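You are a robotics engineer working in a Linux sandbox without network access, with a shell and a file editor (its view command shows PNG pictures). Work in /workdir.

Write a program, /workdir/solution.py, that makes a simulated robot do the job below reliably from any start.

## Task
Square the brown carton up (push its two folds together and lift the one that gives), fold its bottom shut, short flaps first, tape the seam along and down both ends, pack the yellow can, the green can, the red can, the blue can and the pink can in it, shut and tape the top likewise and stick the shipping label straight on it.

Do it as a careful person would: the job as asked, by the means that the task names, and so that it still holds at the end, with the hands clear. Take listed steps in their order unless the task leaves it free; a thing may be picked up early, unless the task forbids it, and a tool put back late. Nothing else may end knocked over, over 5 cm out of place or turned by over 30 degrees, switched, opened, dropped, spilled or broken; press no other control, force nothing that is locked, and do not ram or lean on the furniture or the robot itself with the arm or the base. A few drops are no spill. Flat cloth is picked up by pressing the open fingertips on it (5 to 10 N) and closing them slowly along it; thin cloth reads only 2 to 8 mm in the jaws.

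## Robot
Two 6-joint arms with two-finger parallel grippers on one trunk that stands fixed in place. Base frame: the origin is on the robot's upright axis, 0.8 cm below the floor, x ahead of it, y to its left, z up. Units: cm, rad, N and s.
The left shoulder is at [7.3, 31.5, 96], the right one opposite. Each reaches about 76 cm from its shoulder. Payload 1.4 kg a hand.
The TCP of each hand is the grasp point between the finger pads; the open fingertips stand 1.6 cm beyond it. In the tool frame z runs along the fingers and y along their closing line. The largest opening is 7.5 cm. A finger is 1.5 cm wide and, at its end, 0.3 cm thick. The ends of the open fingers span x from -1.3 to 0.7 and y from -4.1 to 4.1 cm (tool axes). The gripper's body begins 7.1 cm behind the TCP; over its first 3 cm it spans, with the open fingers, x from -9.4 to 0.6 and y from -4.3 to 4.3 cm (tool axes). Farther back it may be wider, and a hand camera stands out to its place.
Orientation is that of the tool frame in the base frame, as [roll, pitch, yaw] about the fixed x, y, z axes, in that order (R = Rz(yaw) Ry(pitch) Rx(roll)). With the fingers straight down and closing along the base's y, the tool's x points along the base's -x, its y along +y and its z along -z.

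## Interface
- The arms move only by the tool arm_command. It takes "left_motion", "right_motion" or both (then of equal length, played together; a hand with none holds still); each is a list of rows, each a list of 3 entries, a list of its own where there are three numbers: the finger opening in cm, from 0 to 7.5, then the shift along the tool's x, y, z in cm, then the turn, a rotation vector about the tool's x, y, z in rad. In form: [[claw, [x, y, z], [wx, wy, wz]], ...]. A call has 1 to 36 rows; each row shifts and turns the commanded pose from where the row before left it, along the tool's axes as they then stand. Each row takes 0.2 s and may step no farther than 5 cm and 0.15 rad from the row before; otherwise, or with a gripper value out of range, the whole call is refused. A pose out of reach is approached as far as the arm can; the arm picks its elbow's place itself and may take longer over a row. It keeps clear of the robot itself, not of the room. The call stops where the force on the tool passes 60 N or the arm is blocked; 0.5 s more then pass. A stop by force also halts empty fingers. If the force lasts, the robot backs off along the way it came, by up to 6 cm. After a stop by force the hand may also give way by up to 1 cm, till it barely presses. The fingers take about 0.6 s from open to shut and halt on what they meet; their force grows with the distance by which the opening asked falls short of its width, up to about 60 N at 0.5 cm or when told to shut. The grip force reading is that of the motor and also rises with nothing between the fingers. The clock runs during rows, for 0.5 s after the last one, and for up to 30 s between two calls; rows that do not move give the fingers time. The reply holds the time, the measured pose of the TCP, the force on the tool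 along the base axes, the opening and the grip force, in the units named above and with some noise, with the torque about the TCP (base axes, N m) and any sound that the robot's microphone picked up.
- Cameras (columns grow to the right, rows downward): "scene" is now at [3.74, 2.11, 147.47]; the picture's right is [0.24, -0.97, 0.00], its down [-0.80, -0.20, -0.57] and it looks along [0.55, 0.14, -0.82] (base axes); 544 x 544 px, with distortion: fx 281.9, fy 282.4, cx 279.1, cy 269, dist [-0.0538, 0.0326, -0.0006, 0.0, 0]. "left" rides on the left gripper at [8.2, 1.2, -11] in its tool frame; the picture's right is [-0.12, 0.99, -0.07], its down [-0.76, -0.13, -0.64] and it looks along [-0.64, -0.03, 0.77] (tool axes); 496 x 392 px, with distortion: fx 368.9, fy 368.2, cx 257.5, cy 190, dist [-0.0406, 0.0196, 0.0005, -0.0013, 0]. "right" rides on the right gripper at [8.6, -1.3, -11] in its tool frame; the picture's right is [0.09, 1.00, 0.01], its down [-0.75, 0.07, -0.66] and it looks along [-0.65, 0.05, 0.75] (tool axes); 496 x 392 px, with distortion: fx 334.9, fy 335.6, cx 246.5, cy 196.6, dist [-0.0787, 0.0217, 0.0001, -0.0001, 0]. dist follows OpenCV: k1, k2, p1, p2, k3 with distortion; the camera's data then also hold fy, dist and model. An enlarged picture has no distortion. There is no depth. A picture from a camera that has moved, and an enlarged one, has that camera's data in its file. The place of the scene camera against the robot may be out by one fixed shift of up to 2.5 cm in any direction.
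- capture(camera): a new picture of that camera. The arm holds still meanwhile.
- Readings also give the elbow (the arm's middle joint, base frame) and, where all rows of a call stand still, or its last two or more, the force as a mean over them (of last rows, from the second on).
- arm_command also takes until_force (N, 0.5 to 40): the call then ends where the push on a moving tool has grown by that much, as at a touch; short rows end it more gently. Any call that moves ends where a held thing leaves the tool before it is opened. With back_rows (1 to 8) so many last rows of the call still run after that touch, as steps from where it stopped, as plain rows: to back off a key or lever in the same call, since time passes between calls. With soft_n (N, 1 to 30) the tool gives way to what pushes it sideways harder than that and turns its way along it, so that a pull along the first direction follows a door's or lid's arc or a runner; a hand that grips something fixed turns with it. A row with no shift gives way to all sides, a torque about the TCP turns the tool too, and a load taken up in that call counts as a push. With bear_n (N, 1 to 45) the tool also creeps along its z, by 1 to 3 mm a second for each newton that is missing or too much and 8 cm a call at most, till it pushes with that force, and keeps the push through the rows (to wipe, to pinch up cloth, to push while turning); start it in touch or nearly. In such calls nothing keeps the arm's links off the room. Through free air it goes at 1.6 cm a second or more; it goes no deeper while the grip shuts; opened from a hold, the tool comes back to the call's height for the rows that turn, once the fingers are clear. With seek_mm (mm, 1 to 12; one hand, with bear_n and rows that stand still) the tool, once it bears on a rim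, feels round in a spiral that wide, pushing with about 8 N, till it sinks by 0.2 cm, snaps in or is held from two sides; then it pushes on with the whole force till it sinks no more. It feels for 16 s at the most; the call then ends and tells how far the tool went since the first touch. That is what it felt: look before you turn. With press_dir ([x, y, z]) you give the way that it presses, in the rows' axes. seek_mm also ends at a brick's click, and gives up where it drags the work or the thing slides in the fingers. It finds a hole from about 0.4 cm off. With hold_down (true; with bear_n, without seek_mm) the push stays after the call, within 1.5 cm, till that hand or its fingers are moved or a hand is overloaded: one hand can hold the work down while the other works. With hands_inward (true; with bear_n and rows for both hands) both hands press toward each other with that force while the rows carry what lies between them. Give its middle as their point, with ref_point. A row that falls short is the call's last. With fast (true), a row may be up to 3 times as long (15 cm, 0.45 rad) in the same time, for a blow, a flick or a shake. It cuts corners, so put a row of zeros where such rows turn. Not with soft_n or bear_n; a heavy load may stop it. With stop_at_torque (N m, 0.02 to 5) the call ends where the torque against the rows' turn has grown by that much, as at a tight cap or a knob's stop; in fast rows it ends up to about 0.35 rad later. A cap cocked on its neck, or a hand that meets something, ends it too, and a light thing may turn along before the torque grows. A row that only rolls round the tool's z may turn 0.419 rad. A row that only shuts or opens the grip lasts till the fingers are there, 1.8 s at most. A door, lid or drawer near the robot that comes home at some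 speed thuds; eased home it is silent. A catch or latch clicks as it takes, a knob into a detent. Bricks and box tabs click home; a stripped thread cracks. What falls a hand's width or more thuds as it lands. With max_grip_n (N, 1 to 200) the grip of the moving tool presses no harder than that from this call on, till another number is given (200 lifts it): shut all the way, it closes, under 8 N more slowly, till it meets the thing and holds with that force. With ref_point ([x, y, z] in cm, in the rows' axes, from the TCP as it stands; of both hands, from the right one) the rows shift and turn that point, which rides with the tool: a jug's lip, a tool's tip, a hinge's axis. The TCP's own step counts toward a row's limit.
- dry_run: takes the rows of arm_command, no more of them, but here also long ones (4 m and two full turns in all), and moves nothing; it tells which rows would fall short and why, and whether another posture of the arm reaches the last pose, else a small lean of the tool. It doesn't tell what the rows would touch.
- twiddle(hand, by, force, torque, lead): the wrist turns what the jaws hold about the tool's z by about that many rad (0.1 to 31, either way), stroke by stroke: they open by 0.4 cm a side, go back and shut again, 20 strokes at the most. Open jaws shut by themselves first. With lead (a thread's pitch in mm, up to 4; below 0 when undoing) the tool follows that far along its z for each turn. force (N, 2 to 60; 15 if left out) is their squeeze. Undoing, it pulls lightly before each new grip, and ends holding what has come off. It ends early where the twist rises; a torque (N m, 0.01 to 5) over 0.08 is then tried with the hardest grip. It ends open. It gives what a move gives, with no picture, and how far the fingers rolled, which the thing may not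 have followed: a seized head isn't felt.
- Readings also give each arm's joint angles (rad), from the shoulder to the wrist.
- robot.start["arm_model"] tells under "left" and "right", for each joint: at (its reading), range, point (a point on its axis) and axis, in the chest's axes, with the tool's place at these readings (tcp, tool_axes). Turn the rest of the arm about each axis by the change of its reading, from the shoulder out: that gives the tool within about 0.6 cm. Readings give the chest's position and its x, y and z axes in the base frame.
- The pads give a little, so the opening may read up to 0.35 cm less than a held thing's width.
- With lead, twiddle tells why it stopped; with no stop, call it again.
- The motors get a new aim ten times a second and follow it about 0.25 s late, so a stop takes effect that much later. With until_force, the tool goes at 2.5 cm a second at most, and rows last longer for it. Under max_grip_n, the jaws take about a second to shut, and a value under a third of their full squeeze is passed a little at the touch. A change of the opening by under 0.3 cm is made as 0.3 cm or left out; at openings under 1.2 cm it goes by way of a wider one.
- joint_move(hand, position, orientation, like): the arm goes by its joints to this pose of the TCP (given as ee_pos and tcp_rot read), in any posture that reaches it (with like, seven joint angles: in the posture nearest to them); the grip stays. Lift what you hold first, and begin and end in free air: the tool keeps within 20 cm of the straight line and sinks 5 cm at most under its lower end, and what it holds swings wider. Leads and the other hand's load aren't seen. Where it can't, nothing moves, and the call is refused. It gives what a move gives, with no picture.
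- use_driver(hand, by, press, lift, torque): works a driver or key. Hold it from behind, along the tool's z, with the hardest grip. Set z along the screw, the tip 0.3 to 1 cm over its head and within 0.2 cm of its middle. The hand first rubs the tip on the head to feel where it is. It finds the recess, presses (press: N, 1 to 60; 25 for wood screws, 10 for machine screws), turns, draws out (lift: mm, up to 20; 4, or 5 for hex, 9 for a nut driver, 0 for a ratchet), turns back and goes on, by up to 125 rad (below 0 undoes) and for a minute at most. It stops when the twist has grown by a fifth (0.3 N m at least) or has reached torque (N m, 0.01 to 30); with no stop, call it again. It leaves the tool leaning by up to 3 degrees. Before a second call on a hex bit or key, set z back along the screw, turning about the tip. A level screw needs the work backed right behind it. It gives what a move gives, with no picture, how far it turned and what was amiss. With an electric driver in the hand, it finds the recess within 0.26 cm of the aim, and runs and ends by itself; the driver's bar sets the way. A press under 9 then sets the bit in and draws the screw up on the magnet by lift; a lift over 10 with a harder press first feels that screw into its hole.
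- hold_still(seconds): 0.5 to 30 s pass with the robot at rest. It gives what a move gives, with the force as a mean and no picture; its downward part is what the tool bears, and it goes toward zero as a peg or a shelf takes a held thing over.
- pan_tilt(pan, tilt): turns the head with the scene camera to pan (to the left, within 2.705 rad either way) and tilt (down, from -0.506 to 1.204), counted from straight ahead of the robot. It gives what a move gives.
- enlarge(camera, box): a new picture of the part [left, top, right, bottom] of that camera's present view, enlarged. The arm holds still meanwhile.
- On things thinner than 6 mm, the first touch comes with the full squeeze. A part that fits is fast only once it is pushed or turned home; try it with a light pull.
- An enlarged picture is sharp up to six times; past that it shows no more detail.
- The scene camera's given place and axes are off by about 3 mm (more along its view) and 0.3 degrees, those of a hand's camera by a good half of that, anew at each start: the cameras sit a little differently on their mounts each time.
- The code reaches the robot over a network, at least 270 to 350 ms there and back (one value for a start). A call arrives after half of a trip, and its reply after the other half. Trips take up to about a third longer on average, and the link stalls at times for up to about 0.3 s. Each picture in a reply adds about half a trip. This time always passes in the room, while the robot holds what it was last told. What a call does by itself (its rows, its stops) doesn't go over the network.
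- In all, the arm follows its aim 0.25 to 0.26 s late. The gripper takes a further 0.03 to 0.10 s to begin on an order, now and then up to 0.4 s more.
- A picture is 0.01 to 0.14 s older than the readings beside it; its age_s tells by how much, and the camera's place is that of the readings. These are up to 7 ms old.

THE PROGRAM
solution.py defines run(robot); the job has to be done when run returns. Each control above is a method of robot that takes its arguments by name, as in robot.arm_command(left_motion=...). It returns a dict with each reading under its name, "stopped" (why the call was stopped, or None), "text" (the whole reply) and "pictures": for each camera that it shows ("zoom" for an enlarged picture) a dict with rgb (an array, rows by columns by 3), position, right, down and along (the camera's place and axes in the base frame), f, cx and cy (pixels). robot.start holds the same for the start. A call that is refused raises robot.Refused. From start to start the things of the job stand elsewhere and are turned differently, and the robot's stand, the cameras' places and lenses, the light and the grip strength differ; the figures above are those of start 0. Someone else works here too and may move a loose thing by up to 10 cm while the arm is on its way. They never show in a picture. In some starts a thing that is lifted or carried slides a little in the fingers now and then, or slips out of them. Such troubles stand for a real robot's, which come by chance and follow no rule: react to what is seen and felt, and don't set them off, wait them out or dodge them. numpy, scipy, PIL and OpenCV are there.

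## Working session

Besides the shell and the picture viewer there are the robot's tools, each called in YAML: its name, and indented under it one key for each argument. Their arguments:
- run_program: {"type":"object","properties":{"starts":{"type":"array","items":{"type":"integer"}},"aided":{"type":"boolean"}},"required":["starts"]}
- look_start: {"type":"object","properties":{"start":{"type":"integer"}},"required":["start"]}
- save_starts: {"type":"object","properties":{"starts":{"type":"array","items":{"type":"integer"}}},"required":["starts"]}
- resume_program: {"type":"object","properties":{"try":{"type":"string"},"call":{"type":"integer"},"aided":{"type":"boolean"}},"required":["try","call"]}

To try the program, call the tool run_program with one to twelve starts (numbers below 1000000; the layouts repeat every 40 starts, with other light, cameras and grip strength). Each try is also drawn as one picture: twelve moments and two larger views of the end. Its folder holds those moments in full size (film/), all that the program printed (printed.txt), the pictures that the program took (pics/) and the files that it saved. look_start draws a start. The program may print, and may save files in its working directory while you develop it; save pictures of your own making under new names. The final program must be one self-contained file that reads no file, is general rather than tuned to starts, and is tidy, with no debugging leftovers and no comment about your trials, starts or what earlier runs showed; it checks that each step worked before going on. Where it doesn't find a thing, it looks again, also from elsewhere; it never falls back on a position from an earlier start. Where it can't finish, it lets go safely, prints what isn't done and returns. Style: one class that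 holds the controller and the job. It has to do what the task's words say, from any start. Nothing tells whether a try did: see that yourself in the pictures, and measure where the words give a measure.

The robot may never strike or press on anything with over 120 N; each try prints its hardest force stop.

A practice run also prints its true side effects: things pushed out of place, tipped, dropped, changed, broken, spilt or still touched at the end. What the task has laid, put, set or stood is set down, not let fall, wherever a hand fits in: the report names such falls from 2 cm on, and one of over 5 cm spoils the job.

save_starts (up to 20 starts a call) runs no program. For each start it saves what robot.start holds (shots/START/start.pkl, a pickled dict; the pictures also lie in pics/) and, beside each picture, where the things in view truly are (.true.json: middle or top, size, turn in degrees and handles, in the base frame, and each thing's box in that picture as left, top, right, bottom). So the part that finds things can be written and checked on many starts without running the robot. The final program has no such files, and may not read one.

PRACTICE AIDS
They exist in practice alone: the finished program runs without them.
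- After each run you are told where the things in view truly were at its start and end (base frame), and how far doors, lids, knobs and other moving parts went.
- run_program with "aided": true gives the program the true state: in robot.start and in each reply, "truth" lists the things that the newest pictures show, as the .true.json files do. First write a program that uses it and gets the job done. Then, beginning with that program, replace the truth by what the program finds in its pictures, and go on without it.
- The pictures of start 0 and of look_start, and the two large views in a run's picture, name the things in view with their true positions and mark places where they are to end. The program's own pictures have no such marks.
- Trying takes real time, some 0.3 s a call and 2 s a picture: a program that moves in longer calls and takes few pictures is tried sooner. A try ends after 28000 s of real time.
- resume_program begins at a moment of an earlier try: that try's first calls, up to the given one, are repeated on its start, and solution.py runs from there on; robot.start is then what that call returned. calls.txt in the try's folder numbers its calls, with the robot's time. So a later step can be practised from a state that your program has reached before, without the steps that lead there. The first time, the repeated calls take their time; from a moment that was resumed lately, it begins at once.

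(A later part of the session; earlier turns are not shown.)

```bash
cd /workdir; cat src/30_eyes.py src/shapes.py src/constants.py
```

```text
    # ------------------------------------------------------------------ finding things

    def shades(self, picture):
        """The picture against the table's colour, and its hue, saturation and brightness."""
        white = self.white
        if picture['camera'] != 'scene':
            pixels = picture['rgb'][:240:4, ::4].reshape(-1, 3)
            pale = pixels.min(1) > 0.7 * np.maximum(pixels.max(1), np.percentile(pixels, 60))
            white = np.median(pixels[pale] if pale.any() else pixels, axis=0)
        shade = cv2.GaussianBlur(np.float32(picture['rgb'] / (white + 1)), (0, 0), 1)
        tints = cv2.cvtColor(shade, cv2.COLOR_RGB2HSV)
        tints[..., 0] = (tints[..., 0] + 90) % 360 - 90
        return shade, tints

    def unhidden(self, picture, boxes):
        """1 where the picture shows neither the arms nor any of the boxes, else 0; at half the picture's size."""
        mask = np.float32(drawn(picture, [(corners(box), None) for box in boxes]) == 0)
        for hand in HANDS:
            load = [self.held[hand]['balls']] if self.held[hand] and picture['camera'] != hand else []
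            balls = np.vstack([hand_balls(self.opening(hand)), *load])
            points, radii = arm_balls(self.arm[hand], self.joints(hand)[None], balls)
            for point, radius in zip(points[0], radii):
                depth = (point - picture['position']) @ picture['axes'][:, 2]
                if depth > max(2 * radius, 0.6 * norm(point - picture['position'])):
                    cv2.circle(mask, np.int32(project(picture, point) / 2),
                               int(picture['focus'][0] * radius / depth / 2), 0, -1)
        return mask

    def match(self, picture, shape, guesses, reach, steps, hiding=()):
        """Fits the numbers of shape(numbers, eye) to a picture by looks and edges, within reach of one of the guesses.

        Numbers with large steps are scanned. What the picture does not tell stays as guessed.
        Also gives the share of the shape that it bears out.
        """
        def total(values, mask):
            return cv2.mean(values, mask)[0] * cv2.countNonZero(mask)

        def regions(x):
            parts = shape(x, picture['position'])
            canvas = drawn(picture, parts)
            tables = [np.uint8([0] + [part[1] == look for part in parts] + [0] * (255 - len(parts))) for look in signs]
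            return canvas, [(sign, cv2.LUT(canvas, table)) for sign, table in zip(signs.values(), tables)]

        def score(x):
            canvas, areas = regions(x)
            edges = (total(slopes[0], cv2.absdiff(canvas[1:], canvas[:-1]))
                     + total(slopes[1], cv2.absdiff(canvas[:, 1:], canvas[:, :-1])))
            return sum(total(*area) for area in areas) / density ** 2 + 0.4 * edges / density

        def best_near(guess, *spread):
            return max(around(guess, *spread), key=lambda x: score(x) - norm(x[:2] - guess[:2]))

        (shade, tints), clear = (image[::2, ::2] for image in self.shades(picture)), self.unhidden(picture, hiding)
        signs = {look: likeness(tints, look) * clear for look in {part[1] for part in shape(guesses[0], NIL)} if look}
        slopes = [np.minimum(4 * norm(np.diff(np.log(shade + 0.2), axis=k), axis=2), 1) for k in (0, 1)]
        slopes = [(s - np.median(s)) * clear[:len(s), :s.shape[1]] for s in slopes]
        slopes = [cv2.GaussianBlur(s, (0, 0), 0.8) + cv2.GaussianBlur(s, (0, 0), 4) for s in slopes]
        density = picture['focus'][0] / norm(guesses[0][:3] - picture['position']) / 2
        start = max((best_near(best_near(guess, reach, 2.5), 2, 0.5) for guess in guesses), key=score)
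        for step in 2 * [*steps[steps.max(1) > 20]]:
            start = best_near(max((start + step * t for t in np.linspace(-3, 3, 43)), key=score), 1, 0.5)
        steps = steps[steps.any(1)]
        best = start + climb(lambda amounts: score(start + amounts @ steps) - abs(amounts).sum(), len(steps)) @ steps
        areas = regions(best)[1]
        self.last_match = picture, regions(best)[0], clear, score(best)  #DEV
        return best, (sum(total(np.maximum(sign, 0), mask) for sign, mask in areas)
                      / (1 + sum(total(np.maximum(abs(sign), 0.2), mask) for sign, mask in areas)))

    def views(self):
        """Pictures of the table: from the head with the free hands out of the way, then from their cameras."""
        free = [hand for hand in HANDS if not self.held[hand] and not self.aim[hand][3].any()]
        self.park(*free)
        yield self.picture()
        for hand in free:
            for swing in (-0.5, 0.1, 0.7):
                self.travel(hand, (*forward(self.arm[hand], vec(swing, 0.4, 1, 1.45, 1.57, 0)), 7.5, NIL))
                yield self.picture(hand)
            self.park(hand)

    def spots(self, picture, look, height, size):
        """Places at a height where patches of a look and of about a radius show against the table, the best first."""
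        signs = picture | {'rgb': np.maximum(likeness(self.shades(picture)[1], look), 0)}
        view = plan_view(signs, vec(55, 0, self.table), EYE, (50, 85), 2)
        view *= cv2.fillConvexPoly(0 * view, np.int32(2 * (self.table_outline - vec(5, -85))), 1)
        view = cv2.GaussianBlur(view, (0, 0), size) - cv2.GaussianBlur(view, (0, 0), 3 * size)
        peaks = np.argwhere((view == cv2.dilate(view, np.ones((15, 15)))) & (view > 0.02))
        return [on_level(picture, project(picture, vec(5 + column / 2, row / 2 - 85, self.table)), height)
                for row, column in sorted(peaks, key=lambda peak: -view[tuple(peak)])]

    def spill(self, picture, parts, look):
        """How much of the rim round a shape has a look."""
        inside = np.uint8(drawn(picture, parts) > 0)
        rim = cv2.dilate(inside, np.ones((25, 25))) - inside
        return cv2.mean(np.maximum(likeness(self.shades(picture)[1][::2, ::2], look), 0), rim)[0]

    def locate(self, name, look, shape, guess, steps, camera, turns=(0,)):
        """The numbers (place, yaw, more) of a thing's shape.

        It is looked for with a camera, if one is named, round the guess; then all over the table, turned in all ways.
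        """
        def extent(x):
            points = np.vstack([part[0] for part in shape(x, NIL)])
            return points.mean(0), norm(points - points.mean(0), axis=1).max()

        def fitted(picture, guesses, reach):
            """What is nearer is left out, and so is the gun, whose colours are those of the carton and of a can."""
            far = norm(guesses[0][:3] - picture['position'])
            hiding = [box for key, box in others.items() if key in GUN_PARTS or norm(box[0] - picture['position']) < far]
            return self.match(picture, shape, guesses, reach, steps, hiding)

        def found_at(spot, view):
            picture = self.picture(at=spot, half=size + 5) if view['camera'] == 'scene' else view
            turned = [np.r_[guess[:3], guess[3] + rad(angle), guess[4:]] for angle in turns]
            x, borne_out = fitted(picture, [np.r_[x[:3] + spot - extent(x)[0], x[3:]] for x in turned], 7.5)
            self.seen(name, x, borne_out); self.log('spill', self.spill(picture, shape(x, picture['position']), look))  #DEV
            return x, borne_out - self.spill(picture, shape(x, picture['position']), look)

        others = {key: box for key, box in self.obstacles.items() if key.split()[0] not in name.split() + ['table']}
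        middle, size = extent(guess)
        if camera:
            numbers, share = fitted(self.picture(camera, middle if camera == 'scene' else None, size + 4), [guess], 10)
            self.seen(name, numbers, share)  #DEV
            if share > {'card': 0.15, 'tape': 0.45, 'black': 0.45}.get(look, 0.22):
                return numbers
            if name == 'carton':
                raise RuntimeError('the carton is not where it was')
        self.log('SEARCH', name)  #DEV
        for view in self.views():
            spots = [spot for spot in self.spots(view, look, middle[2], size)
                     if all(box_gap(vec(*spot[:2], box[0][2]), box) > 0 for box in others.values())]
            finds = [found_at(spot, view) for spot in spots[:3]]
            numbers, share = max(finds, key=lambda find: find[1], default=(guess, 0))
            if share > 0.35:
                return numbers
        raise RuntimeError(f'the {name} is not to be seen')

    def see_carton(self, camera='scene', any_height=False, any_flaps=False):
        """Finds the carton's pose and shear, and gives the angles that its flaps seem to have."""
        def shape(x, eye):
            p, axes = pose_of(x)
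            if not lying:
                return carton_shape((p, axes), p[2] - self.table, x[4], x[5:].clip(-15, 100), eye, bool(self.packed))
            rim = turn(1, -rad(x[4])) @ X * WIDTH / 2 + vec(0, -HEIGHT / 2, BOARD / 2)
            return carton_shape((p + axes @ rim, axes @ turn(0, np.pi / 2)), HEIGHT + FLAP, x[4], x[5:], eye)

        lying, loose = self.stance == 'lying', self.stance != 'upright' and self.flaps.max() < 45
        slack = [0 if lying else 35 if any_flaps else 8 * (10 < angle < 80) for angle in self.flaps]
        steps = np.diag([1, 1, 0, 0.06, (5 if loose else 1) * (self.shear > 5), *slack])
        steps[2, :3] = 2 * any_height * unit(self.carton[0] + 7.5 * self.carton[1][:, 0] - self.overview['position'])
        guess = np.r_[self.carton[0], yaw_of(self.carton), self.shear, self.flaps]
        numbers = self.locate('carton', 'card', shape, guess, steps, camera,
                              range(-75, 90, 15) if self.shear < 5 else range(-45, 60, 15))
        self.carton, self.shear = pose_of(numbers), max(numbers[4], 2)
        self.obstacles['carton'] = box_round(shape(np.r_[numbers[:5], self.flaps], NIL), self.carton[1])
        return numbers[5:].clip(-15, 100)

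    def see_flaps(self):
        self.flaps = self.see_carton(None, any_flaps=True)
        self.see_carton()

    def see_can(self, colour, camera, any_size=False):
        """Finds an upright can, and gives its radius and the height of its top."""
        def shape(x, eye):
            return can_shape(x[:3], Z, x[4], x[2] - self.table, colour, eye)

        top, steps = self.cans.get(colour, (self.table + 9) * Z), np.diag([2, 2, 0, 0, 0.7 * any_size])
        steps[2, :3] = 3 * any_size * unit(top - self.overview['position'])
        numbers = self.locate(f'{colour} can', colour, shape, np.r_[top, 0, self.can_radius], steps, camera)
        self.note_can(colour, numbers[:3])
        return numbers[4], numbers[2]

    def see_gun(self, camera):
        self.gun = p, axes = pose_of(self.locate(
            'tape gun', 'tape', lambda x, eye: gun_shape(pose_of(x)), np.r_[self.gun[0], yaw_of(self.gun)],
            np.diag([1, 1, 0, 0.1]), camera, range(0, 360, 15)))
        self.obstacles |= {part: (p + axes @ middle, axes, half) for part, (middle, half) in GUN_PARTS.items()}

    def see_label(self, camera='scene'):
        self.label = pose_of(self.locate(
            'label on its feeder', 'black', lambda x, eye: label_shape(pose_of(x)),
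            np.r_[self.label[0], yaw_of(self.label)], np.diag([1, 1, 0, 0.15]), camera, range(0, 360, 15)))
        self.obstacles['feeder'] = box_round(label_shape(self.label), self.label[1])

    def label_lies_at(self, pose, within):
        numbers, share = self.match(self.picture(at=pose[0], half=14), lambda x, eye: label_shape(pose_of(x))[1:],
                                    [np.r_[pose[0], yaw_of(pose)]], 0, np.diag([1, 1, 0, 0.15]))
        self.seen('label', numbers, share)  #DEV
        return share > 0.6 and apart(pose_of(numbers), pose) < within

    def find_table_outline(self):
        """The hull of the plain, table-coloured parts of the overview."""
        view = plan_view(self.overview, vec(55, 0, self.table), EYE, (40, 85), 2).astype(np.float32)
        shade = np.log((cv2.GaussianBlur(view, (0, 0), 1) + 10) / (self.white + 10))
        change = cv2.morphologyEx(shade, cv2.MORPH_GRADIENT, np.ones((3, 3))).max(2)
        plain = opened((change < 0.1) & (np.ptp(shade, axis=2) < 0.12) & (shade.mean(2) > -0.45), 5)
        parts = [pixels / 2 + vec(15, -85) for pixels in blobs(plain)]
        parts = [part for part in parts if (abs(part - vec(52, 0)) < vec(14, 40)).all(1).sum() > 20]
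        self.table_outline = cv2.convexHull(np.vstack(parts).astype(np.float32))

    def inside_table(self, point):
        return cv2.pointPolygonTest(self.table_outline, (float(point[0]), float(point[1])), True)

    def set_table(self, height):
        """Notes the table's height, with all that stands on it; the place of work keeps off its edge."""
        rise, self.table = (height - self.table) * Z, height
        self.carton, self.gun, self.label = ((p + rise, axes) for p, axes in (self.carton, self.gun, self.label))
        self.cans = {colour: top + rise for colour, top in self.cans.items()}
        self.obstacles['table'] = (vec(60, 0, height - 5), EYE, vec(45, 90, 5))
        self.find_table_outline()
        self.bench = vec(41 + np.clip(11 - self.inside_table((41, 3)), 0, 2.5), 0, height)

    def survey(self):
        """Finds all the things. The flat carton's size in the picture tells the table's height."""
        self.set_table(USUAL_TABLE)
        self.see_carton(None)
        self.see_carton(any_height=True)
        p, axes = self.carton
        self.carton = (vec(*p[:2], self.table), axes)
        self.set_table(p[2] + 0.85)
        self.see_carton()
        self.see_gun(None)
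        self.see_label(None)
        for colour in SLOTS:
            self.see_can(colour, None)
        self.can_radius, height = np.median([self.see_can(colour, 'scene', True) for colour in SLOTS], axis=0) + 0.1
        for colour, top in self.cans.items():
            self.note_can(colour, on_level(self.overview, project(self.overview, top), height))


def corners(box):
    return box[0] + np.array(list(product((-1, 1), repeat=3))) * box[2] @ box[1].T


def drum(*rings):
    """Points on rings (radius, height) about the z axis."""
    return np.vstack([turn(2, np.arange(24) * np.pi / 12) @ vec(radius, 0, height) for radius, height in rings])


def laid(pose, parts):
    """A shape put at a pose. A shape lists convex parts as (points, look); later ones hide earlier ones."""
    return [(pose[0] + points @ pose[1].T, look) for points, look in parts]


def box_round(shape, axes):
    points = np.vstack([part[0] for part in shape]) @ axes
    return axes @ (points.min(0) + points.max(0)) / 2, axes, np.ptp(points, axis=0) / 2


def drawn(picture, shape):
    """The number of the part that each pixel shows, or 0; at half the picture's size."""
    canvas = np.zeros(picture['rgb'][::2, ::2].shape[:2], np.uint8)
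    for number, (points, _) in enumerate(shape, 1):
        points = points[unit(points - picture['position']) @ picture['axes'][:, 2] > 0.4]
        if len(points):
            cv2.fillConvexPoly(canvas, cv2.convexHull(np.int32(8 * project(picture, points))), number, shift=4)
    return canvas


def carton_shape(pose, depth, shear, flaps, eye, filled=False):
    """The walls below the rim and the flaps (at -x, +x, -y and +y) above it, as seen from a point."""
    across = turn(2, rad(shear)) @ X
    floor = corners((NIL, np.c_[X, across, Z], vec(LENGTH, WIDTH, 0) / 2))
    sides = [(0.5, floor - 2 * Z, 'any') if filled else (-1, floor - depth * Z, 'card')]
    for k, (way, angle) in enumerate(zip((-1, 1, -1, 1), rad(flaps))):
        hinge, half = (X * LENGTH / 2, across * WIDTH / 2) if k < 2 else (across * WIDTH / 2, -X * LENGTH / 2)
        out = way * unit(np.cross(half, Z))
        for rank, bend, reach in ((0, 0, -depth), (2 - k // 2, angle, FLAP)):
            along, normal = np.cos(bend) * Z - np.sin(bend) * out, np.cos(bend) * out + np.sin(bend) * Z
            middle = way * hinge + along * reach / 2 - (rank == 2) * BOARD * Z
            facing = normal @ ((eye - pose[0]) @ pose[1] - middle) > 0
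            sides.append((3 + (rank + 1) % 3 if facing else rank,
                          corners((middle, np.c_[half, along, normal], vec(1, reach / 2, BOARD / 2))), 'card'))
    return laid(pose, [side[1:] for side in sorted(sides, key=lambda side: side[0])])


def can_shape(top, axis, radius, height, colour, eye):
    rings = CAN_RINGS * vec(radius, -height)
    parts = [(drum(*rings[k:k + 2]), colour if k % 2 else None) for k in range(len(rings) - 1)]
    return laid((top, frame(axis, X + 0.1 * Z)), parts[::1 if axis @ (eye - top) > -height / 2 else -1])


def gun_shape(pose):
    roll, roller = drum((5.35, -2.4), (5.35, 2.4)), drum((1.2, -2.4), (1.2, 2.4))
    run = np.array([(x, y, z) for x, y in ((8, 3.6), (13.1, -5.6)) for z in (-2.4, 2.4)])
    middle, half = GUN_PARTS['gun handle']
    return laid(pose, [(GUN_ROLLER + roller, None), (run, 'tape'), (GUN_ROLLER + roller[24:], 'black'),
                       (GUN_ROLL + roll, 'tape'), (corners((middle, EYE, half)), 'red'),
                       (GUN_ROLL + roll[24:], 'tape'), (GUN_ROLL + drum((3.7, 2.4)), 'red')])


def label_shape(pose):
    """The feeder and the label."""
    return laid(pose, [(corners((FEEDER_MIDDLE, EYE, FEEDER / 2)), 'black'), (corners((NIL, EYE, LABEL / 2)), 'white')])


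def likeness(tints, look):
    """From -1 to 1, how much each pixel has a look; a dark one tells little of a colour."""
    least, most = LOOKS[look]
    margin = np.clip((np.minimum(tints - least, most - tints) / (4, 0.07, 0.12)).min(2), -1, 1)
    return np.float32(margin if look == 'black' else margin * np.clip(tints[..., 2] / 0.4, 0, 1) ** 2)


def around(guess, reach, step):
    """The guess, and copies of it with its first two numbers spread over a disc."""
    line = np.arange(-reach, reach + 0.1, step)
    return [guess] + [np.r_[guess[:2] + shift, guess[2:]] for shift in product(line, line) if norm(shift) <= reach]


def climb(score, count):
    """Pattern search from zero for the numbers with the highest score."""
    x = np.zeros(count)
    best = score(x)
    for scale in (0.4, 1, 0.5, 0.25, 0.12, 0.06, 0.03):
        for _ in range(12):
            start = x
            for k in range(count + 1):
                way = scale * np.eye(count)[k] if k < count else x - start
                for trial in (x + way, x - way):
                    if (value := score(trial)) > best:
                        best, x = value, trial
                        break
            if x is start:
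                break
    return x

# Looks, against the colour of the table: least and most hue, saturation and brightness
LOOKS = {'card': ((8, 0.24, -1), (46, 2, 9)), 'tape': ((16, 0.5, -1), (42, 2, 9)),
         'yellow': ((37, 0.33, -1), (72, 2, 9)), 'green': ((90, 0.16, -1), (170, 2, 9)),
         'red': ((-14, 0.35, -1), (21, 2, 9)), 'blue': ((195, 0.2, -1), (255, 2, 9)),
         'pink': ((-65, 0.13, -1), (0, 0.6, 9)), 'black': ((-99, -1, -1), (999, 2, 0.48)),
         'white': ((-99, -1, 0.6), (999, 0.22, 9)), 'any': ((-99, -1, -1), (999, 2, 9))}
USUAL_TABLE = 74

# The carton. Its frame has x along the seam and lies in the middle of the upper rim; while the carton is
# flat or on its side, it lies on the table under the middle of the lower long wall.
LENGTH, WIDTH, HEIGHT, FLAP, BOARD = 21.2, 15.2, 11.1, 7.5, 0.37
LEVER = 5.7  # from a flap's hinge to the finger that folds it
CREASED = 30  # the least angle at which a flap rests that has been folded
SPRINGING = (75, 60, 45, 30)  # the angles by which a finger follows a flap back up

# The cans: x and y in the carton, and the heading, tilt and lean that keep the hand off the upright flaps
SLOTS = {'yellow': (6.8, -3.6, 180, 44, 11), 'green': (-0.2, -3.6, 180, -3, 11), 'red': (-7, -3.6, 180, -3, 11),
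         'blue': (3.9, 3.9, 90, 3, 0), 'pink': (-3.9, 3.9, 90, 3, 0)}
# Radius and depth, as shares of a can's, of the rings between its pale and its painted bands
CAN_RINGS = vec((1, 0.9), (1, 0.84), (1, 0.81), (1, 0.635), (1, 0.235), (1, 0.17), (0.85, 0.04), (0.85, 0))

# The tape gun. Its frame lies in its middle, with x along the handle toward the roll.
GUN_ROLLER, GUN_ROLL, GUN_GRIP = vec(14.15, -5.05, 0), vec(3.4, 0.85, 0), vec(-6.2, -1.75, -0.7)
GUN_PARTS = {'gun handle': (vec(-9.05, -1.75, 0), vec(6.15, 1, 1.6)), 'gun roll': (GUN_ROLL, vec(5.1, 5.1, 2.9)),
             'gun nose': (vec(11.5, -3.5, 0), vec(3.8, 2.8, 2.9))}
GUN_BALLS = np.array([(-14, -1.75, 0, 1.6), (-11, -1.75, 0, 1.6), (13, -4, 0, 3), (9.5, -3, 0, 3)]
                     + [(3.4 + 3 * np.cos(a), 0.85 + 3 * np.sin(a), 0, 3) for a in np.arange(6) * np.pi / 3])
# What is heard of a whole strip, with the carton's edges marked: tape rips off the roll, and snaps where it ends
WHOLE_STRIP = r'rip rip edge (rip ){6,}edge rip .*snap'

# The shipping label. Its frame lies in its middle, with x from the free end toward the feeder.
LABEL, FEEDER, FEEDER_MIDDLE = vec(11.4, 7.6, 0), vec(10.8, 11.8, 7.5), vec(2.95, 0, -3.75)
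```

```bash
cd /workdir; cat src/90_run.py src/helpers.py src/init.py src/70_label.py
```

```text
    # ------------------------------------------------------------------ the job

    def on_bench(self, x, y, yaw):
        """A pose of the standing carton, near the place of work."""
        return vec(self.bench[0] + x, self.bench[1] + y, self.carton[0][2]), turn(2, rad(yaw))

    def let_go(self):
        """Eases off, puts back what the hands carry, and takes them out of the way."""
        with suppress(RuntimeError):
            self.move(**{hand: (*self.pose(hand), self.aim[hand][2], NIL) for hand in HANDS})
        hands = sorted(HANDS, key=lambda hand: -self.tip(hand)[2])
        for hand in hands:
            with suppress(RuntimeError):
                self.grip(0 if self.held[hand] else np.clip(self.opening(hand) + 1.5, 3, 7.5), hand)
                self.nudge(hand, np.clip(self.table + 29 - self.tip(hand)[2], 0, 12) * Z)
            self.take_over(hand, self.aim[hand][2], True)
        for hand in hands:
            name = self.held[hand]['name'] if self.held[hand] else ''
            if name == 'tape gun':
                self.put_gun_down(self.gun)
            elif name.endswith('can'):
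                self.travel(hand, changed(self.held[hand]['from'], 11 * Z, 0))
                self.set_can_down(hand, name.split()[0], self.held[hand]['from'], 7.5)
                self.nudge(hand, 7 * Z)
            self.park(hand)

    def attempt(self, step, *arguments, tries=3):
        """Runs a step; where it fails, lets go, looks at everything again and begins the step anew."""
        for left in range(tries)[::-1]:
            try:
                self.save(step.__name__ + ' ' + ' '.join(a for a in arguments if isinstance(a, str)))  #DEV
                return step(*arguments)
            except RuntimeError as trouble:
                self.log('TROUBLE', trouble)  #DEV
                if not left:
                    raise
                print(f'Trying again: {trouble}.')
            self.let_go()
            self.see_flaps()
            for colour in SLOTS:
                if colour not in self.packed and colour not in self.obstacles:
                    self.see_can(colour, 'scene')

    def lay_carton_open(self):
        if self.shear < 5:
            self.make_room()
        self.save('room')  #DEV
        self.open_carton()

    def square_up(self):
        self.attempt(self.lay_carton_open, tries=5)
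        self.attempt(self.stand_carton_up)
        self.attempt(self.true_carton_up)

    def fold_bottom_long_flaps(self):
        self.turn_carton(self.on_bench(-0.5, -1, -16))
        self.fold_first_bottom_long_flap()
        self.fold_last_long_flap()

    def shut_bottom(self):
        self.attempt(self.fold_bottom_short_flaps)
        self.attempt(self.fold_bottom_long_flaps)

    def tape(self):
        self.take_gun()
        self.see_gun_in_hand()
        self.hold_flaps_shut()
        self.tape_seam()
        self.put_gun_down(self.gun)

    def pack_cans(self):
        self.attempt(self.turn_carton, self.on_bench(-3, 9, -18))
        self.park('right')
        for colour in SLOTS:
            self.attempt(self.pack_can, colour, tries=4)

    def shut_top(self):
        if self.flaps[2] < CREASED:
            self.slide_carton(self.on_bench(-2, 5, 3))
            self.splay_long_flaps()
            self.save('splayed')  #DEV
            self.fold_top_short_flaps()
            self.save('shorts')  #DEV
            self.fold_first_top_long_flap()
            self.save('long')  #DEV
        self.slide_carton(self.on_bench(0.5, 0, -16))
        self.fold_last_long_flap()

    def stick_label(self):
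        self.attempt(self.lay_label)
        self.attempt(self.press_label, tries=2)

    def steps(self):
        def attempts(step):
            return lambda: self.attempt(step)

        return {'measuring the arms': self.calibrate, 'finding the things': self.survey,
                'squaring the carton up': self.square_up, 'folding its bottom shut': self.shut_bottom,
                'taping the bottom': attempts(self.tape), 'turning the carton over': attempts(self.turn_carton_over),
                'packing the cans': self.pack_cans, 'folding the top shut': attempts(self.shut_top),
                'taping the top': attempts(self.tape), 'putting the tape gun back': attempts(self.put_gun_back),
                'sticking the label on': self.stick_label}

    def work(self):
        steps = self.steps()
        try:
            for name in list(steps):
                steps[name]()
                del steps[name]
            print('The carton is packed, taped and labelled.')
        except (RuntimeError, self.robot.Refused) as trouble:
            print(f'Stopped: {trouble}. Not done: {", ".join(steps)}.')
            self.log('FAILED |', trouble)  #DEV
            with suppress(RuntimeError, self.robot.Refused):
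                self.let_go()


def run(robot):
    CartonPacker(robot).work()


def plan_view(picture, middle, axes, half, density):
    """The picture laid on the plane of the first two axes; columns run along the first, rows along the second."""
    a, b = (np.arange(-round(h * density), round(h * density) + 1) / density for h in half)
    pixels = project(picture, middle + a[None, :, None] * axes[:, 0] + b[:, None, None] * axes[:, 1])
    return cv2.remap(picture['rgb'], pixels.astype(np.float32), None, cv2.INTER_LINEAR)


def opened(mask, size):
    """The mask without what is thinner than size."""
    disc = cv2.getStructuringElement(cv2.MORPH_ELLIPSE, (size, size))
    return cv2.morphologyEx(mask.astype(np.uint8), cv2.MORPH_OPEN, disc)


def blobs(mask):
    """The pixels of each connected part of a mask, the largest first."""
    count, parts, stats, _ = cv2.connectedComponentsWithStats(mask.astype(np.uint8))
    return [np.argwhere(parts == i)[:, ::-1] for i in sorted(range(1, count), key=lambda i: -stats[i, 4])]


def yaw_of(pose):
    return np.arctan2(pose[1][1, 0], pose[1][0, 0])


def pose_of(numbers):
    return numbers[:3], turn(2, numbers[3])


def between(a, b, t):
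    """The pose part of the way from one pose to another."""
    return a[0] + (b[0] - a[0]) * t, a[1] @ rotation(rotvec_of(a[1].T @ b[1]) * t)


def apart(a, b):
    """How far two poses are from each other; a turn counts as it moves a point 10 cm out."""
    return norm(a[0] - b[0]) + 10 * norm(a[1][:, 0] - b[1][:, 0])


def placed(pose, aim):
    """An aim given in the frame of a pose."""
    return pose[0] + pose[1] @ aim[0], pose[1] @ aim[1], aim[2], pose[1] @ aim[3]


def undone(pose):
    """The base frame as seen from a pose."""
    return -pose[0] @ pose[1], pose[1].T


def changed(aim, shift=NIL, opening=None, force=NIL):
    return aim[0] + shift, aim[1], aim[2] if opening is None else opening, force


def pressing(aim, force):
    return changed(aim, force=-force * Z)


def touch(point, axes, opening=0, force=NIL):
    """The aim that has the middle of the fingertips at a point."""
    return point - axes @ FINGERTIP, axes, opening, force


def downward(heading, tilt):
    """Tool axes with the camera toward a heading, and the fingers down and tilted away from it."""
    return turn(2, heading) @ turn(1, rad(tilt)) @ frame(-Z, X)


def on_flap(out, ahead, angle, radius, force=0, opening=0, tilt=20, shift=NIL):
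    """The aim (carton frame) with the outer finger's tip on the outer face of the flap on the side out.

    The hand tilts outward; along the hinge the fingers lean by ahead, with the camera behind them.
    They close once the flap has passed under the inner one.
    """
    opening *= angle + tilt < 120
    hinge = out * LENGTH / 2 - 0.3 * Z if out[0] else out * WIDTH / 2
    flap, hand = (rotation(np.cross(out, Z) * rad(a)) for a in (angle, -tilt))
    point = hinge + flap @ (radius * Z + 0.2 * out) - hand @ out * opening / 2 + shift
    return touch(point, frame(hand @ -Z + ahead, -ahead), opening, -force * flap @ out)
        self.overview = self.white = self.table_outline = self.bench = self.gun_home = None
        self.table, self.cans, self.can_radius, self.packed = 0, {}, 2.65, []
        self.carton, self.gun, self.label = ((height * Z, turn(2, -np.pi / 2)) for height in (0, 2.9, FEEDER[2]))
        self.stance, self.shear, self.flaps, self.sounds = 'lying', 2, np.zeros(4), ''

    # ------------------------------------------------------------------ the label

    @staticmethod
    def at_label(camera, pitch, opening):
        """The aim (label frame) with one finger over and one under the label's free end."""
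        return touch(vec(1.4 - LABEL[0] / 2, 0, -0.15), turn(1, rad(pitch)) @ frame(X, camera * Y), opening)

    def laying_label(self, camera, droop, opening=0):
        """The aim (frame of the label's place) that has the far end of the drooping label on the carton."""
        return touch(5 * X - turn(1, rad(droop)) @ X * 9.5, self.at_label(camera, 22, 0)[1], opening)

    def label_plan(self):
        """The carton's pose, the side of the right hand's camera and its pitch that suit the feeder's place."""
        def worth(plan):
            pose, camera, pitch = plan
            aims = [placed(self.label, changed(self.at_label(camera, pitch, 2.5), way)) for way in (NIL, -4 * X, 10 * Z)]
            points, radii = self.balls_at('right', *aims)
            carton = pose[0] - HEIGHT / 2 * Z, pose[1], vec(LENGTH, WIDTH, HEIGHT) / 2 + 0.3
            gap = min(*self.gaps((points, radii), 'feeder', 'carton').values(), (box_gap(points, carton) - radii).min())
            if pose is not self.carton:
                gap = min(gap, *self.gaps(self.balls_at('right', self.clasp(pose, 'right', 1)), 'carton').values())
            margin = self.margin('right', *aims, *[placed(pose, self.laying_label(camera, droop)) for droop in (8, 50)])
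            return min(margin, 0.2) + min(gap, 0.7) / 5 - pitch / 200 - apart(pose, self.carton) / 300

        poses = [self.carton] + [self.on_bench(1, y, 22) for y in (3, 6, 9)]
        return max(product(poses, (-1, 1), (30, 38)), key=worth)

    def take_label(self):
        self.park(*HANDS)
        self.see_label()
        pose, camera, pitch = self.label_plan()
        self.log('plan', pose[0], deg(yaw_of(pose)), camera, pitch)  #DEV
        self.slide_carton(pose)
        self.park('left')
        aim = self.at_label(camera, pitch, 2.5)
        for _ in range(4):
            before = self.label
            self.travel('right', changed(aim, vec(-4, 0, 0.6)), self.label)
            self.see_label()
            if norm(self.label[0] - before[0]) < 1.5 and self.aim['right'][2] == aim[2]:
                self.move(self.label, 0.7, right=aim)
                self.move(self.label, 0.3, right=changed(aim, 0.8 * Z, 0), dwell=2)
                self.move(self.label, 1, right=changed(aim, vec(-1, 0, 14), 0))
                balls = vec((-2, 0, -1.5), (2, -2, -3), (2, 2, -3), (1, -2, -5), (1, 2, -5)) - aim[0]
                self.held['right'] = {'name': 'label', 'tip': FINGERTIP, 'weight': 0, 'middle': NIL, 'camera': camera,
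                                      'balls': np.c_[balls @ aim[1], [4] * 5]}
                self.picture('right')  #DEV
                if not self.label_lies_at(self.label, 1.5):
                    return
                self.held['right'] = None
        raise RuntimeError('the label could not be taken')

    def label_place(self):
        return self.carton[0] - 3 * self.carton[1][:, 1], self.carton[1]

    @staticmethod
    def dab(x, y, height=0, force=0):
        """The left hand's aim (frame of the label's place) for pressing the label on."""
        return touch(vec(x, y, height + 0.3), frame(vec(0.08, -0.35, -1), Y), 3, -force * Z)

    def lay_label(self):
        """Lays it on a long flap from its far end on, and pins it with the left hand while the right one lets go."""
        if not self.held['right']:
            self.take_label()
        lay = partial(self.laying_label, self.held['right']['camera'])
        self.approach(right=lambda: changed(lay(36), vec(0, -3, 5)))
        place = self.label_place()
        self.move(place, 0.7, right=[lay(droop) for droop in (36, 28, 20, 14, 8)])
        self.held['right'] = None
        self.travel('left', self.dab(3, 0, 6), place)
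        self.move(place, 1, left=[self.dab(3, 0), self.dab(3, 0, 0, 9)], dwell=1)
        self.move(place, 0.5, right=[changed(lay(8, 1.5), way) for way in (0.7 * Z, vec(-5, 0, 1.5))])
        self.nudge('right', vec(0, -3, 4))
        self.park('right')
        self.move(place, left=[self.dab(3, 0), self.dab(3, 0, 3)])

    def press_label(self):
        place = self.label_place()
        self.travel('left', self.dab(3, 0, 4), place)
        for y, x in product((0, -2.5, 2.5), (3.2, 1.6, 0, -1.6, -3.2)):
            down = [self.dab(x, y, 1.2), self.dab(x, y), self.dab(x, y, 0, 12)]
            self.move(place, left=down + down[::-1])
        self.nudge('left', 6 * Z)
        self.park('left')
        if not self.label_lies_at(place, 3.5):
            raise RuntimeError('the label does not lie straight on the carton')
```

```bash
cd /workdir; cat src/50_square.py; sed -n 1,193p src/00_head.py
```

```text
    # ------------------------------------------------------------------ squaring up

    @staticmethod
    def at_fold(hand, x, z, force=NIL):
        """Shut fingers that point down and in at a fold of the flat carton."""
        return touch(vec(x, 0, z), frame(-SIDE[hand] * X - Z, -Y), 0, force)

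    def squaring_zone(self, pose):
        """Balls that cover the room needed to slide the flat carton to a pose, open it and work on it."""
        sheet = np.array([(x, y, 0.5) for x in np.linspace(-9, 24, 9) for y in np.linspace(-11.5, 11.5, 7)])
        sweep = np.vstack([p + sheet @ axes.T for p, axes in (between(self.carton, pose, t) for t in (0.35, 0.7, 1))])
        overhang = pose[0] + np.array([(-18, y, 9) for y in range(-12, 13, 4)]) @ pose[1].T
        arms = [self.balls_at(hand, placed(pose, self.at_fold(hand, x, 0.8))) for hand, x in zip(HANDS, (-12, 27))]
        later = self.bench + vec((0, 0, 16), (-8, 14, 5), (-2, 12, 5), (5, 10, 5))
        return (np.vstack([sweep, overhang, later, arms[0][0], arms[1][0]]),
                np.r_[[2.5] * (len(sweep) + len(overhang)), 18, 8, 8, 8, arms[0][1], arms[1][1]])

    def squaring_place(self):
        """The place for the flat carton that is near the bench and has the fewest things in the way."""
        def cost(pose):
            gaps = self.gaps(self.squaring_zone(pose), 'table', 'carton')
            margin = min(self.margin(hand, placed(pose, self.at_fold(hand, x, 3))) for hand, x in zip(HANDS, (-11, 27)))
            return (sum(4 * (gap < 1) if name in SLOTS else 5 * max(2 - gap, 0) ** 2 for name, gap in gaps.items())
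                    + 100 * max(0.33 - margin, 0) + norm(pose[0] - self.bench - 4 * Y) + 0.3 * abs(deg(yaw_of(pose)) + 90))

        return min(((self.bench + vec(x, y, 0), turn(2, rad(yaw))) for x in (-1, 1, 3, 5) for y in range(-2, 23, 2)
                    for yaw in (-105, -97, -90, -83, -75)), key=cost)

    def make_room(self):
        """Puts aside what is in the way, and slides the flat carton to where both hands get at its folds."""
        for _ in range(4):
            place = self.squaring_place()
            if min(self.gaps(self.squaring_zone(place))[part] for part in GUN_PARTS) < 0.3 and not self.gun_home:
                self.lay_gun_aside()
                place = self.squaring_place()
            zone = self.squaring_zone(place)
            self.log('place', place[0], deg(yaw_of(place)), {k: round(float(v), 1) for k, v in self.gaps(zone, 'table', 'carton').items() if v < 2})  #DEV
            for colour in sorted(SLOTS, key=lambda name: -self.cans[name][1]):
                if self.gaps(zone)[colour] < 1 or self.cans[colour][1] < 20 and self.cans[colour][0] < 60:
                    self.shift_can(colour, zone)
            self.slide_flat_carton(place)
            room = min(self.gaps(self.squaring_zone(self.carton), 'table', 'carton').values())
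            self.log('room', room, apart(self.carton, place))  #DEV
            if apart(self.carton, place) < (3.5 if room > 0.2 else 1):
                return
        raise RuntimeError('the flat carton does not slide')

    def slide_flat_carton(self, place):
        def press(hand, height, force=0):
            point = vec(7.5 + 13 * SIDE[hand], np.clip(36 - start[0][0], -4.5, 7), height)
            to_base = (ARMS[hand][1] - start[0]) @ start[1] - point
            return touch(point, downward(np.arctan2(to_base[1], to_base[0]), 3), 0, -force * Z)

        def drag(hand):
            way = [placed(between(self.carton, place, t), press(hand, 0.8, 6)) for t in np.linspace(0, 1, 7)]
            pull = way[-1][0] - way[0][0]
            return [changed(aim, force=aim[3] + pull / max(norm(pull) / 3, 1)) for aim in way]

        start = self.carton
        self.approach(**{hand: partial(press, hand, 6) for hand in HANDS})
        self.move_both(self.carton, press, [(1,), (0.8, 6)])
        self.move(**{hand: drag(hand) for hand in HANDS})
        self.catch_up()
        self.move_both(place, press, [(1,), (8,)])
        self.carton = place
        self.see_carton()

    def approach(self, **aims):
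        """Takes the hands to aims in the carton's frame, and follows if the carton has been moved meanwhile."""
        for _ in range(4):
            before = self.carton
            for hand, aim in aims.items():
                self.travel(hand, aim(), self.carton)
            self.see_carton()
            if apart(self.carton, before) < 1.2:
                return
        raise RuntimeError('the carton does not stay in its place')

    def open_carton(self):
        """Pushes the folds together and lifts the one that gives till the carton is past square."""
        def brace(force):
            return self.at_fold('left', -10.5, level['left'], vec(force, 0, -2 - force / 7))

        def lift(angle, force):
            fold = 10.3 * X + turn(1, -rad(angle)) @ X * 15
            return self.at_fold('right', fold[0], level['right'] + fold[2] - angle / 400, -force * unit(fold + 10.6 * X))

        def squeeze(steps, **options):
            self.move(self.carton, left=[brace(force * np.cos(rad(angle) / 2.5)) for angle, force in steps],
                      right=[lift(*step) for step in steps], **options)
            return norm(self.tip('left') - self.tip('right'))

        outside = {'left': -12, 'right': 27.5}
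        self.approach(**{hand: lambda hand=hand: self.at_fold(hand, outside[hand], 8) for hand in HANDS})
        self.move(self.carton, **{hand: self.at_fold(hand, outside[hand], -0.5, -2 * Z) for hand in HANDS})
        self.expect('a hand does not get down to its fold', *HANDS)
        if abs(self.tip('left')[2] - self.tip('right')[2]) > 0.7:
            raise RuntimeError('a hand has come down on something')
        self.set_table(np.mean([self.tip(hand)[2] for hand in HANDS]))
        level, start = {hand: self.tip(hand)[2] - self.table for hand in HANDS}, self.shear
        self.log('level', self.table, level)  #DEV
        level['right'] += 0.4
        self.move(self.carton, 0.5, right=changed(lift(start, 0), 2.2 * X))
        level['right'] -= self.lag('right')[2]
        self.move(self.carton, 0.5, left=changed(brace(0), 0.1 * Z), right=lift(start, 0))
        span = squeeze([(start, 9)])
        self.show('seated')  #DEV
        self.expect('the fingers miss the folds', *HANDS, within=1.8)
        most = np.interp(start, (5, 18), (32, 20))
        squeeze([(start, most), (start + 4, most), (start + 8, 0.8 * most), (start + 17, 17)], step=0.4)
        given = span - squeeze([(max(30, start + 20), 11), (48, 9)], step=1)
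        self.show('lifted %.1f' % given)  #DEV
        if not 1.3 < given < 4.7:
            if given < 1.3:
                squeeze([(start, 12)], step=1)
            raise RuntimeError('the fold does not give')
        squeeze([(angle, np.interp(angle, (50, 70), (7, 5))) for angle in np.linspace(56, 104, 6)], step=1, dwell=2)
        self.show('104'); self.snap('104', self.carton[0] + 7 * Z, 25)  #DEV
        self.carton = (self.carton[0] + self.carton[1][:, 0] * max(self.carton[0][1] - 5, 0), self.carton[1])
        self.move(self.carton, 1, left=changed(brace(0), 0.4 * Z, force=4 * X), right=lift(100, 5))
        self.move(self.carton, 1, left=brace(0), right=[lift(angle, force) for angle, force in ((90, 2), (75, 1), (60, 0))])
        self.move(self.carton, left=[self.at_fold('left', -12, 1.5), self.at_fold('left', -14, 8)],
                  right=[changed(lift(60, 0), vec(3, 0, 1.5)), changed(lift(60, 0), vec(4.5, 0, 4.5))])
        self.shear = 55
        self.see_carton()
        if self.shear < 40:
            raise RuntimeError('the carton does not stay open')

    def stand_carton_up(self):
        """Takes the lying tube by its upper bottom flap and tips it onto its top flaps."""
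        def pinch(tipped, pitch, lift, opening=0):
            fingers = turn(0, -rad(pitch)) @ Z
            hinge = vec(WIDTH * np.cos(rad(self.shear)), -HEIGHT - FLAP, WIDTH * np.sin(rad(self.shear)))
            return (vec(0, foot, lift) + turn(0, -rad(tipped)) @ hinge - 5.5 * fingers, frame(fingers, X), opening, NIL)

        if self.stance != 'lying':
            return
        foot = HEIGHT / 2 + FLAP
        self.park('left')
        self.approach(right=lambda: changed(pinch(0, 120, 0.5, 4), -5.5 * Y))
        self.move(self.carton, 2, right=[changed(pinch(0, 120, -0.8, 4), -4.5 * Y), pinch(0, 120, -2.3, 4)])
        self.move(self.carton, 0.5, right=pinch(0, 115, 0.3), dwell=1)
        if self.opening('right') < 0.12:
            raise RuntimeError('the fingers missed the flap')
        axes = turn(2, rad(-45 - self.shear / 2))
        goal = (self.bench - axes @ vec(WIDTH / 2 * np.cos(rad(self.shear)), foot + WIDTH / 2 * np.sin(rad(self.shear)), 0), axes)
        self.move(step=2, right=[placed(between(self.carton, goal, t), pinch(tipped, pitch, 1.5))
                                 for tipped, pitch, t in ((20, 118, 0.2), (38, 135, 0.6), (60, 160, 1))])
        self.move(goal, 1, right=[pinch(60, 160, 0), pinch(75, 160, 0), pinch(90, 158, 0)])
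        self.grip(5, 'right')
        self.nudge('right', -6 * self.aim['right'][1][:, 2])
        self.stance, self.carton = 'bottom up', (self.bench + (HEIGHT + FLAP) * Z, axes)
        self.see_carton()

    def true_carton_up(self):
        """Shears the standing tube by its short flaps until it springs back to square."""
        def pinch(hand, shear, height, opening):
            half = turn(2, rad(shear - 90) / 2)
            return half.T @ X * SIDE[hand] * LENGTH / 2 + (6 + height) * Z, half @ frame(0.5 * Y - Z, -Y), opening, NIL

        beyond = 53
        for slack in (4.5, 7, 9):
            self.approach(**{hand: lambda hand=hand: placed((NIL, turn(2, rad(self.shear - 90) / 2)), pinch(hand, self.shear, 5, 5))
                             for hand in HANDS[::-1]})
            self.move_both((self.carton[0], self.carton[1] @ turn(2, rad(self.shear - 90) / 2)), pinch, [(self.shear, 4, 5), (self.shear, 0, 5)])
            self.pinch_flaps(*HANDS)
            way = np.sign(90 - self.shear)
            self.carton, self.shear = (self.bench + vec(-2, 0, HEIGHT + FLAP), turn(2, -np.pi / 2)), 90
            self.move_both(self.carton, pinch, [(90, 1, 0), (90 + way * beyond / 2, 1, 0), (90 + way * beyond, 1, 0)], spin=0.08, dwell=2)
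            self.snap('sheared', self.carton[0])  #DEV
            self.move_both(self.carton, pinch, [(90 + way * beyond / 2, 1, 0), (90, 1, 0), (90, 0, 0)], spin=0.08)
            self.grip(4, *HANDS)
            self.move_both(self.carton, pinch, [(90, 5, 4)])
            self.see_carton()
            if abs(self.shear - 91) < slack:
                return
            beyond = 57 if np.sign(90 - self.shear) == way else 30
        raise RuntimeError('the carton does not stay square')
"""Sets up a flat carton, packs five cans in it, tapes it shut and labels it.

Units are cm, N and rad in the base frame; the angles of flaps and leans are in degrees.
An "aim" is a tuple (TCP position, tool axes, finger opening, force to exert).
A "box" is a tuple (middle, axes, half sizes), an "arm" one of (side, shoulder, axes of its mount).
"""
import re
from contextlib import suppress
from functools import partial
from itertools import product, starmap

import cv2
import numpy as np
from scipy.ndimage import map_coordinates
from scipy.spatial.transform import Rotation

rad, deg, norm = np.radians, np.degrees, np.linalg.norm
EYE = np.eye(3)
X, Y, Z = EYE
NIL, LEVEL = np.zeros(3), X + Y


def vec(*values):
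    return np.array(values, float)


# The robot
HANDS = ('left', 'right')
SIDE = {'left': -1.0, 'right': 1.0}
OTHER = {'left': 'right', 'right': 'left'}
ARMS = {hand: (SIDE[hand], vec(6, -30 * SIDE[hand], 96), EYE) for hand in HANDS}
JOINT_LOW = vec(-2.583, -1.536, 0.035, -1.536, 0.035, -2.059)
JOINT_HIGH = vec(3.019, 2.059, 3.054, 1.536, 3.107, 2.059)
JOINT_STIFFNESS = vec(80, 80, 80, 10, 10, 10)
JOINT_SAG = rad(vec(0, 1.0, 0.33, 2.9, 3.3, 0))
JOINT_PLAY = rad(vec(0.17, 0.04, 0, 0, 0.15, 0.05))
JOINT_LEVER = vec(45, 45, 35, 22, 17, 9)
PARKED = vec(-0.75, 0.1, 1.5, 1.2, 1.57, 0)
WRIST_TO_TCP = vec(4.4, 0, 16.63)
FINGERTIP = vec(0, 0, 1.6)
TRUNK = [(vec(0, 0, 83.2), EYE, vec(16.7, 45, 4.7)), (vec(5, 30, 90), EYE, vec(5, 5, 8)),
         (vec(5, -30, 90), EYE, vec(5, 5, 8)), (vec(-5, 0, 115), EYE, vec(4, 4, 35)),
         (vec(2, 0, 150), EYE, vec(7, 7, 7))]
#CONSTANTS


def unit(v):
    return v / norm(v, axis=-1, keepdims=True)


def rotation(rotvec):
    return Rotation.from_rotvec(rotvec).as_matrix()


def rotvec_of(matrix):
    return Rotation.from_matrix(matrix).as_rotvec()


def turn(axis, angle):
    """Rotation about the coordinate axis 0, 1 or 2, for one angle or an array of them."""
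    i, j = (axis + 1) % 3, (axis + 2) % 3
    m = np.zeros(np.shape(angle) + (3, 3))
    m[..., axis, axis] = 1
    m[..., i, i] = m[..., j, j] = np.cos(angle)
    m[..., j, i] = np.sin(angle)
    m[..., i, j] = -m[..., j, i]
    return m


def frame(z, x):
    """Axes with the given z, and x as near to the given one as can be."""
    z = unit(z)
    x = unit(x - z * (z @ x))
    return np.column_stack([x, np.cross(z, x), z])


def links(arm, q):
    """Origin and axes of upper arm, forearm, wrist, hand and tool, for one posture or many."""
    s, shoulder, mount = arm
    base = mount @ turn(2, s * q[..., 0])
    upper = base @ turn(1, q[..., 1])
    fore = upper @ turn(1, q[..., 2])
    wrist = fore @ turn(1, q[..., 3])
    tool = wrist @ turn(0, s * (q[..., 4] - np.pi / 2)) @ turn(2, s * q[..., 5])
    steps = [base @ vec(2, 0, 0), upper @ vec(0, 0, 26.4), fore @ vec(-6, 0, 24.5), wrist @ vec(0, 0, 7.4),
             tool @ WRIST_TO_TCP]
    return list(zip(shoulder + np.cumsum(steps, axis=0), (upper, fore, wrist, tool, tool)))


def forward(arm, q):
    return links(arm, q)[-1]


def inverse(arm, p, axes):
    """Joint angles for a tool pose, and their margin to the limits (below 0: out of reach)."""
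    s, shoulder, mount = arm
    w = (p - axes @ WRIST_TO_TCP - shoulder) @ mount
    swing = np.arctan2(w[1], w[0])
    m = turn(2, -swing) @ mount.T @ axes
    pitch = (np.arctan2(m[0, 2], m[2, 2]) + 0.5) % (2 * np.pi) - 0.5
    out, up = np.hypot(w[0], w[1]) - 2 - 7.4 * np.sin(pitch), w[2] - 7.4 * np.cos(pitch)
    upper, fore, span = 26.4, 25.224, np.hypot(out, up)
    bend = np.arccos(np.clip((span ** 2 - upper ** 2 - fore ** 2) / (2 * upper * fore), -1, 1))
    lift = np.arctan2(out, up) - np.arctan2(fore * np.sin(bend), upper + fore * np.cos(bend))
    elbow = bend + 0.2402
    q = vec(s * swing, lift, elbow, pitch - lift - elbow, np.pi / 2 - s * np.arcsin(np.clip(m[1, 2], -1, 1)),
            s * np.arctan2(m[1, 0], m[1, 1]))
    return q, min((q - JOINT_LOW).min(), (JOINT_HIGH - q).min(), (upper + fore - span) / 10)


def jacobian(arm, q, point):
    """Motion (m) of a point on the tool for each joint's turn."""
    (p0, upper), (p1, _), (p2, wrist), (p3, tool), _ = links(arm, q)
    s, y = arm[0], upper[:, 1]
    axes = np.array([s * Z, y, y, y, s * wrist[:, 0], s * tool[:, 2]])
    return np.cross(axes, point - np.array([arm[1], p0, p1, p2, p3, p3])).T / 100


def hand_balls(opening):
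    """Balls (x, y, z, radius) in the tool frame that cover the gripper and its camera."""
    w = opening / 2
    half = np.array([(-0.3, w + 0.1, 0.8, 0.9), (-1, w + 0.2, -1.5, 1.5), (-1.8, w + 0.4, -4.3, 2.3),
                     (-5, w + 0.6, -6, 2), (-1.7, 2, -9, 2.9), (-7, 2, -9, 2.9)])
    middle = [(-4.4, 0, -13, 3.5), (-4.4, 0, -17, 4.5), (8.6, 0, -11.7, 2.5), (3.5, 0, -11.5, 1.6)]
    return np.vstack([middle, half, half * vec(1, -1, 1, 1)])


def arm_balls(arm, postures, balls):
    """Middles and radii of balls that cover the arm and the given balls on its tool."""
    _, (elbow, fore), (_, wrist), (neck, _), (p, tool) = links(arm, postures)
    arm = [elbow, neck + wrist @ vec(-6.7, 0, 0)] + [elbow + fore @ vec(-6, 0, z) for z in (4, 9, 14, 19, 24.5)]
    on_tool = p[:, None] + np.einsum('nij,kj->nki', tool, balls[:, :3])
    return np.hstack([np.stack(arm, 1), on_tool]), np.r_[5, 4.7, 4, 3.5, 3.5, 3.5, 4.5, balls[:, 3]]


def box_gap(points, box):
    middle, axes, half = box
    d = np.abs((points - middle) @ axes) - half
    return norm(np.maximum(d, 0), axis=-1) + np.minimum(d.max(-1), 0)


def project(picture, points):
    """Pixels of points of the base frame."""
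    local = (points - picture['position']) @ picture['axes']
    n = local[..., :2] / local[..., 2:]
    r2 = (n ** 2).sum(-1, keepdims=True)
    return picture['centre'] + picture['focus'] * n * (1 + picture['k'][0] * r2 + picture['k'][1] * r2 ** 2)


def rays(picture, pixels):
    """Directions in the base frame that pixels look along."""
    n = seen = (pixels - picture['centre']) / picture['focus']
    for _ in range(5):
        r2 = (n ** 2).sum(-1, keepdims=True)
        n = seen / (1 + picture['k'][0] * r2 + picture['k'][1] * r2 ** 2)
    return unit(n @ picture['axes'][:, :2].T + picture['axes'][:, 2])


def on_level(picture, pixels, height):
    """Points at a given height that pixels show."""
    d = rays(picture, pixels)
    return picture['position'] + d * (height - picture['position'][2]) / d[..., 2:]


def fit(errors, x, tolerances):
    """Gauss-Newton; errors(x) gives the measurements' errors, weighed robustly, and the priors' ones."""
    for tolerance in tolerances:
        measured, prior = errors(x)
        now = np.r_[measured, prior]
        weight = np.r_[(1 + (measured / tolerance) ** 2) ** -0.5, np.ones(len(prior))]
        slope = np.array([np.concatenate(errors(x + step)) - now for step in 1e-3 * np.eye(len(x))]) * 1e3
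        x = x - np.linalg.lstsq((slope * weight).T, now * weight, rcond=None)[0]
    return x
#HELPERS
#SHAPES


class CartonPacker:
    """The controller of both arms, the eyes and the job. A step that fails raises RuntimeError."""

    def __init__(self, robot):
        self.robot = robot
        self.reading = dict(robot.start)
        self.arm = dict(ARMS)
        self.joint_offset = {hand: np.zeros(6) for hand in HANDS}
        self.camera_offset = np.zeros(6)
        self.obstacles = {'table': (vec(60, 0, 43), EYE, vec(45, 90, 43))}
        self.aim, self.posture, self.commanded = {}, {}, {}
        self.last_way = {hand: np.zeros(6) for hand in HANDS}
        self.held = {hand: None for hand in HANDS}
        for hand in HANDS:
            self.take_over(hand, self.opening(hand))
#INIT
```

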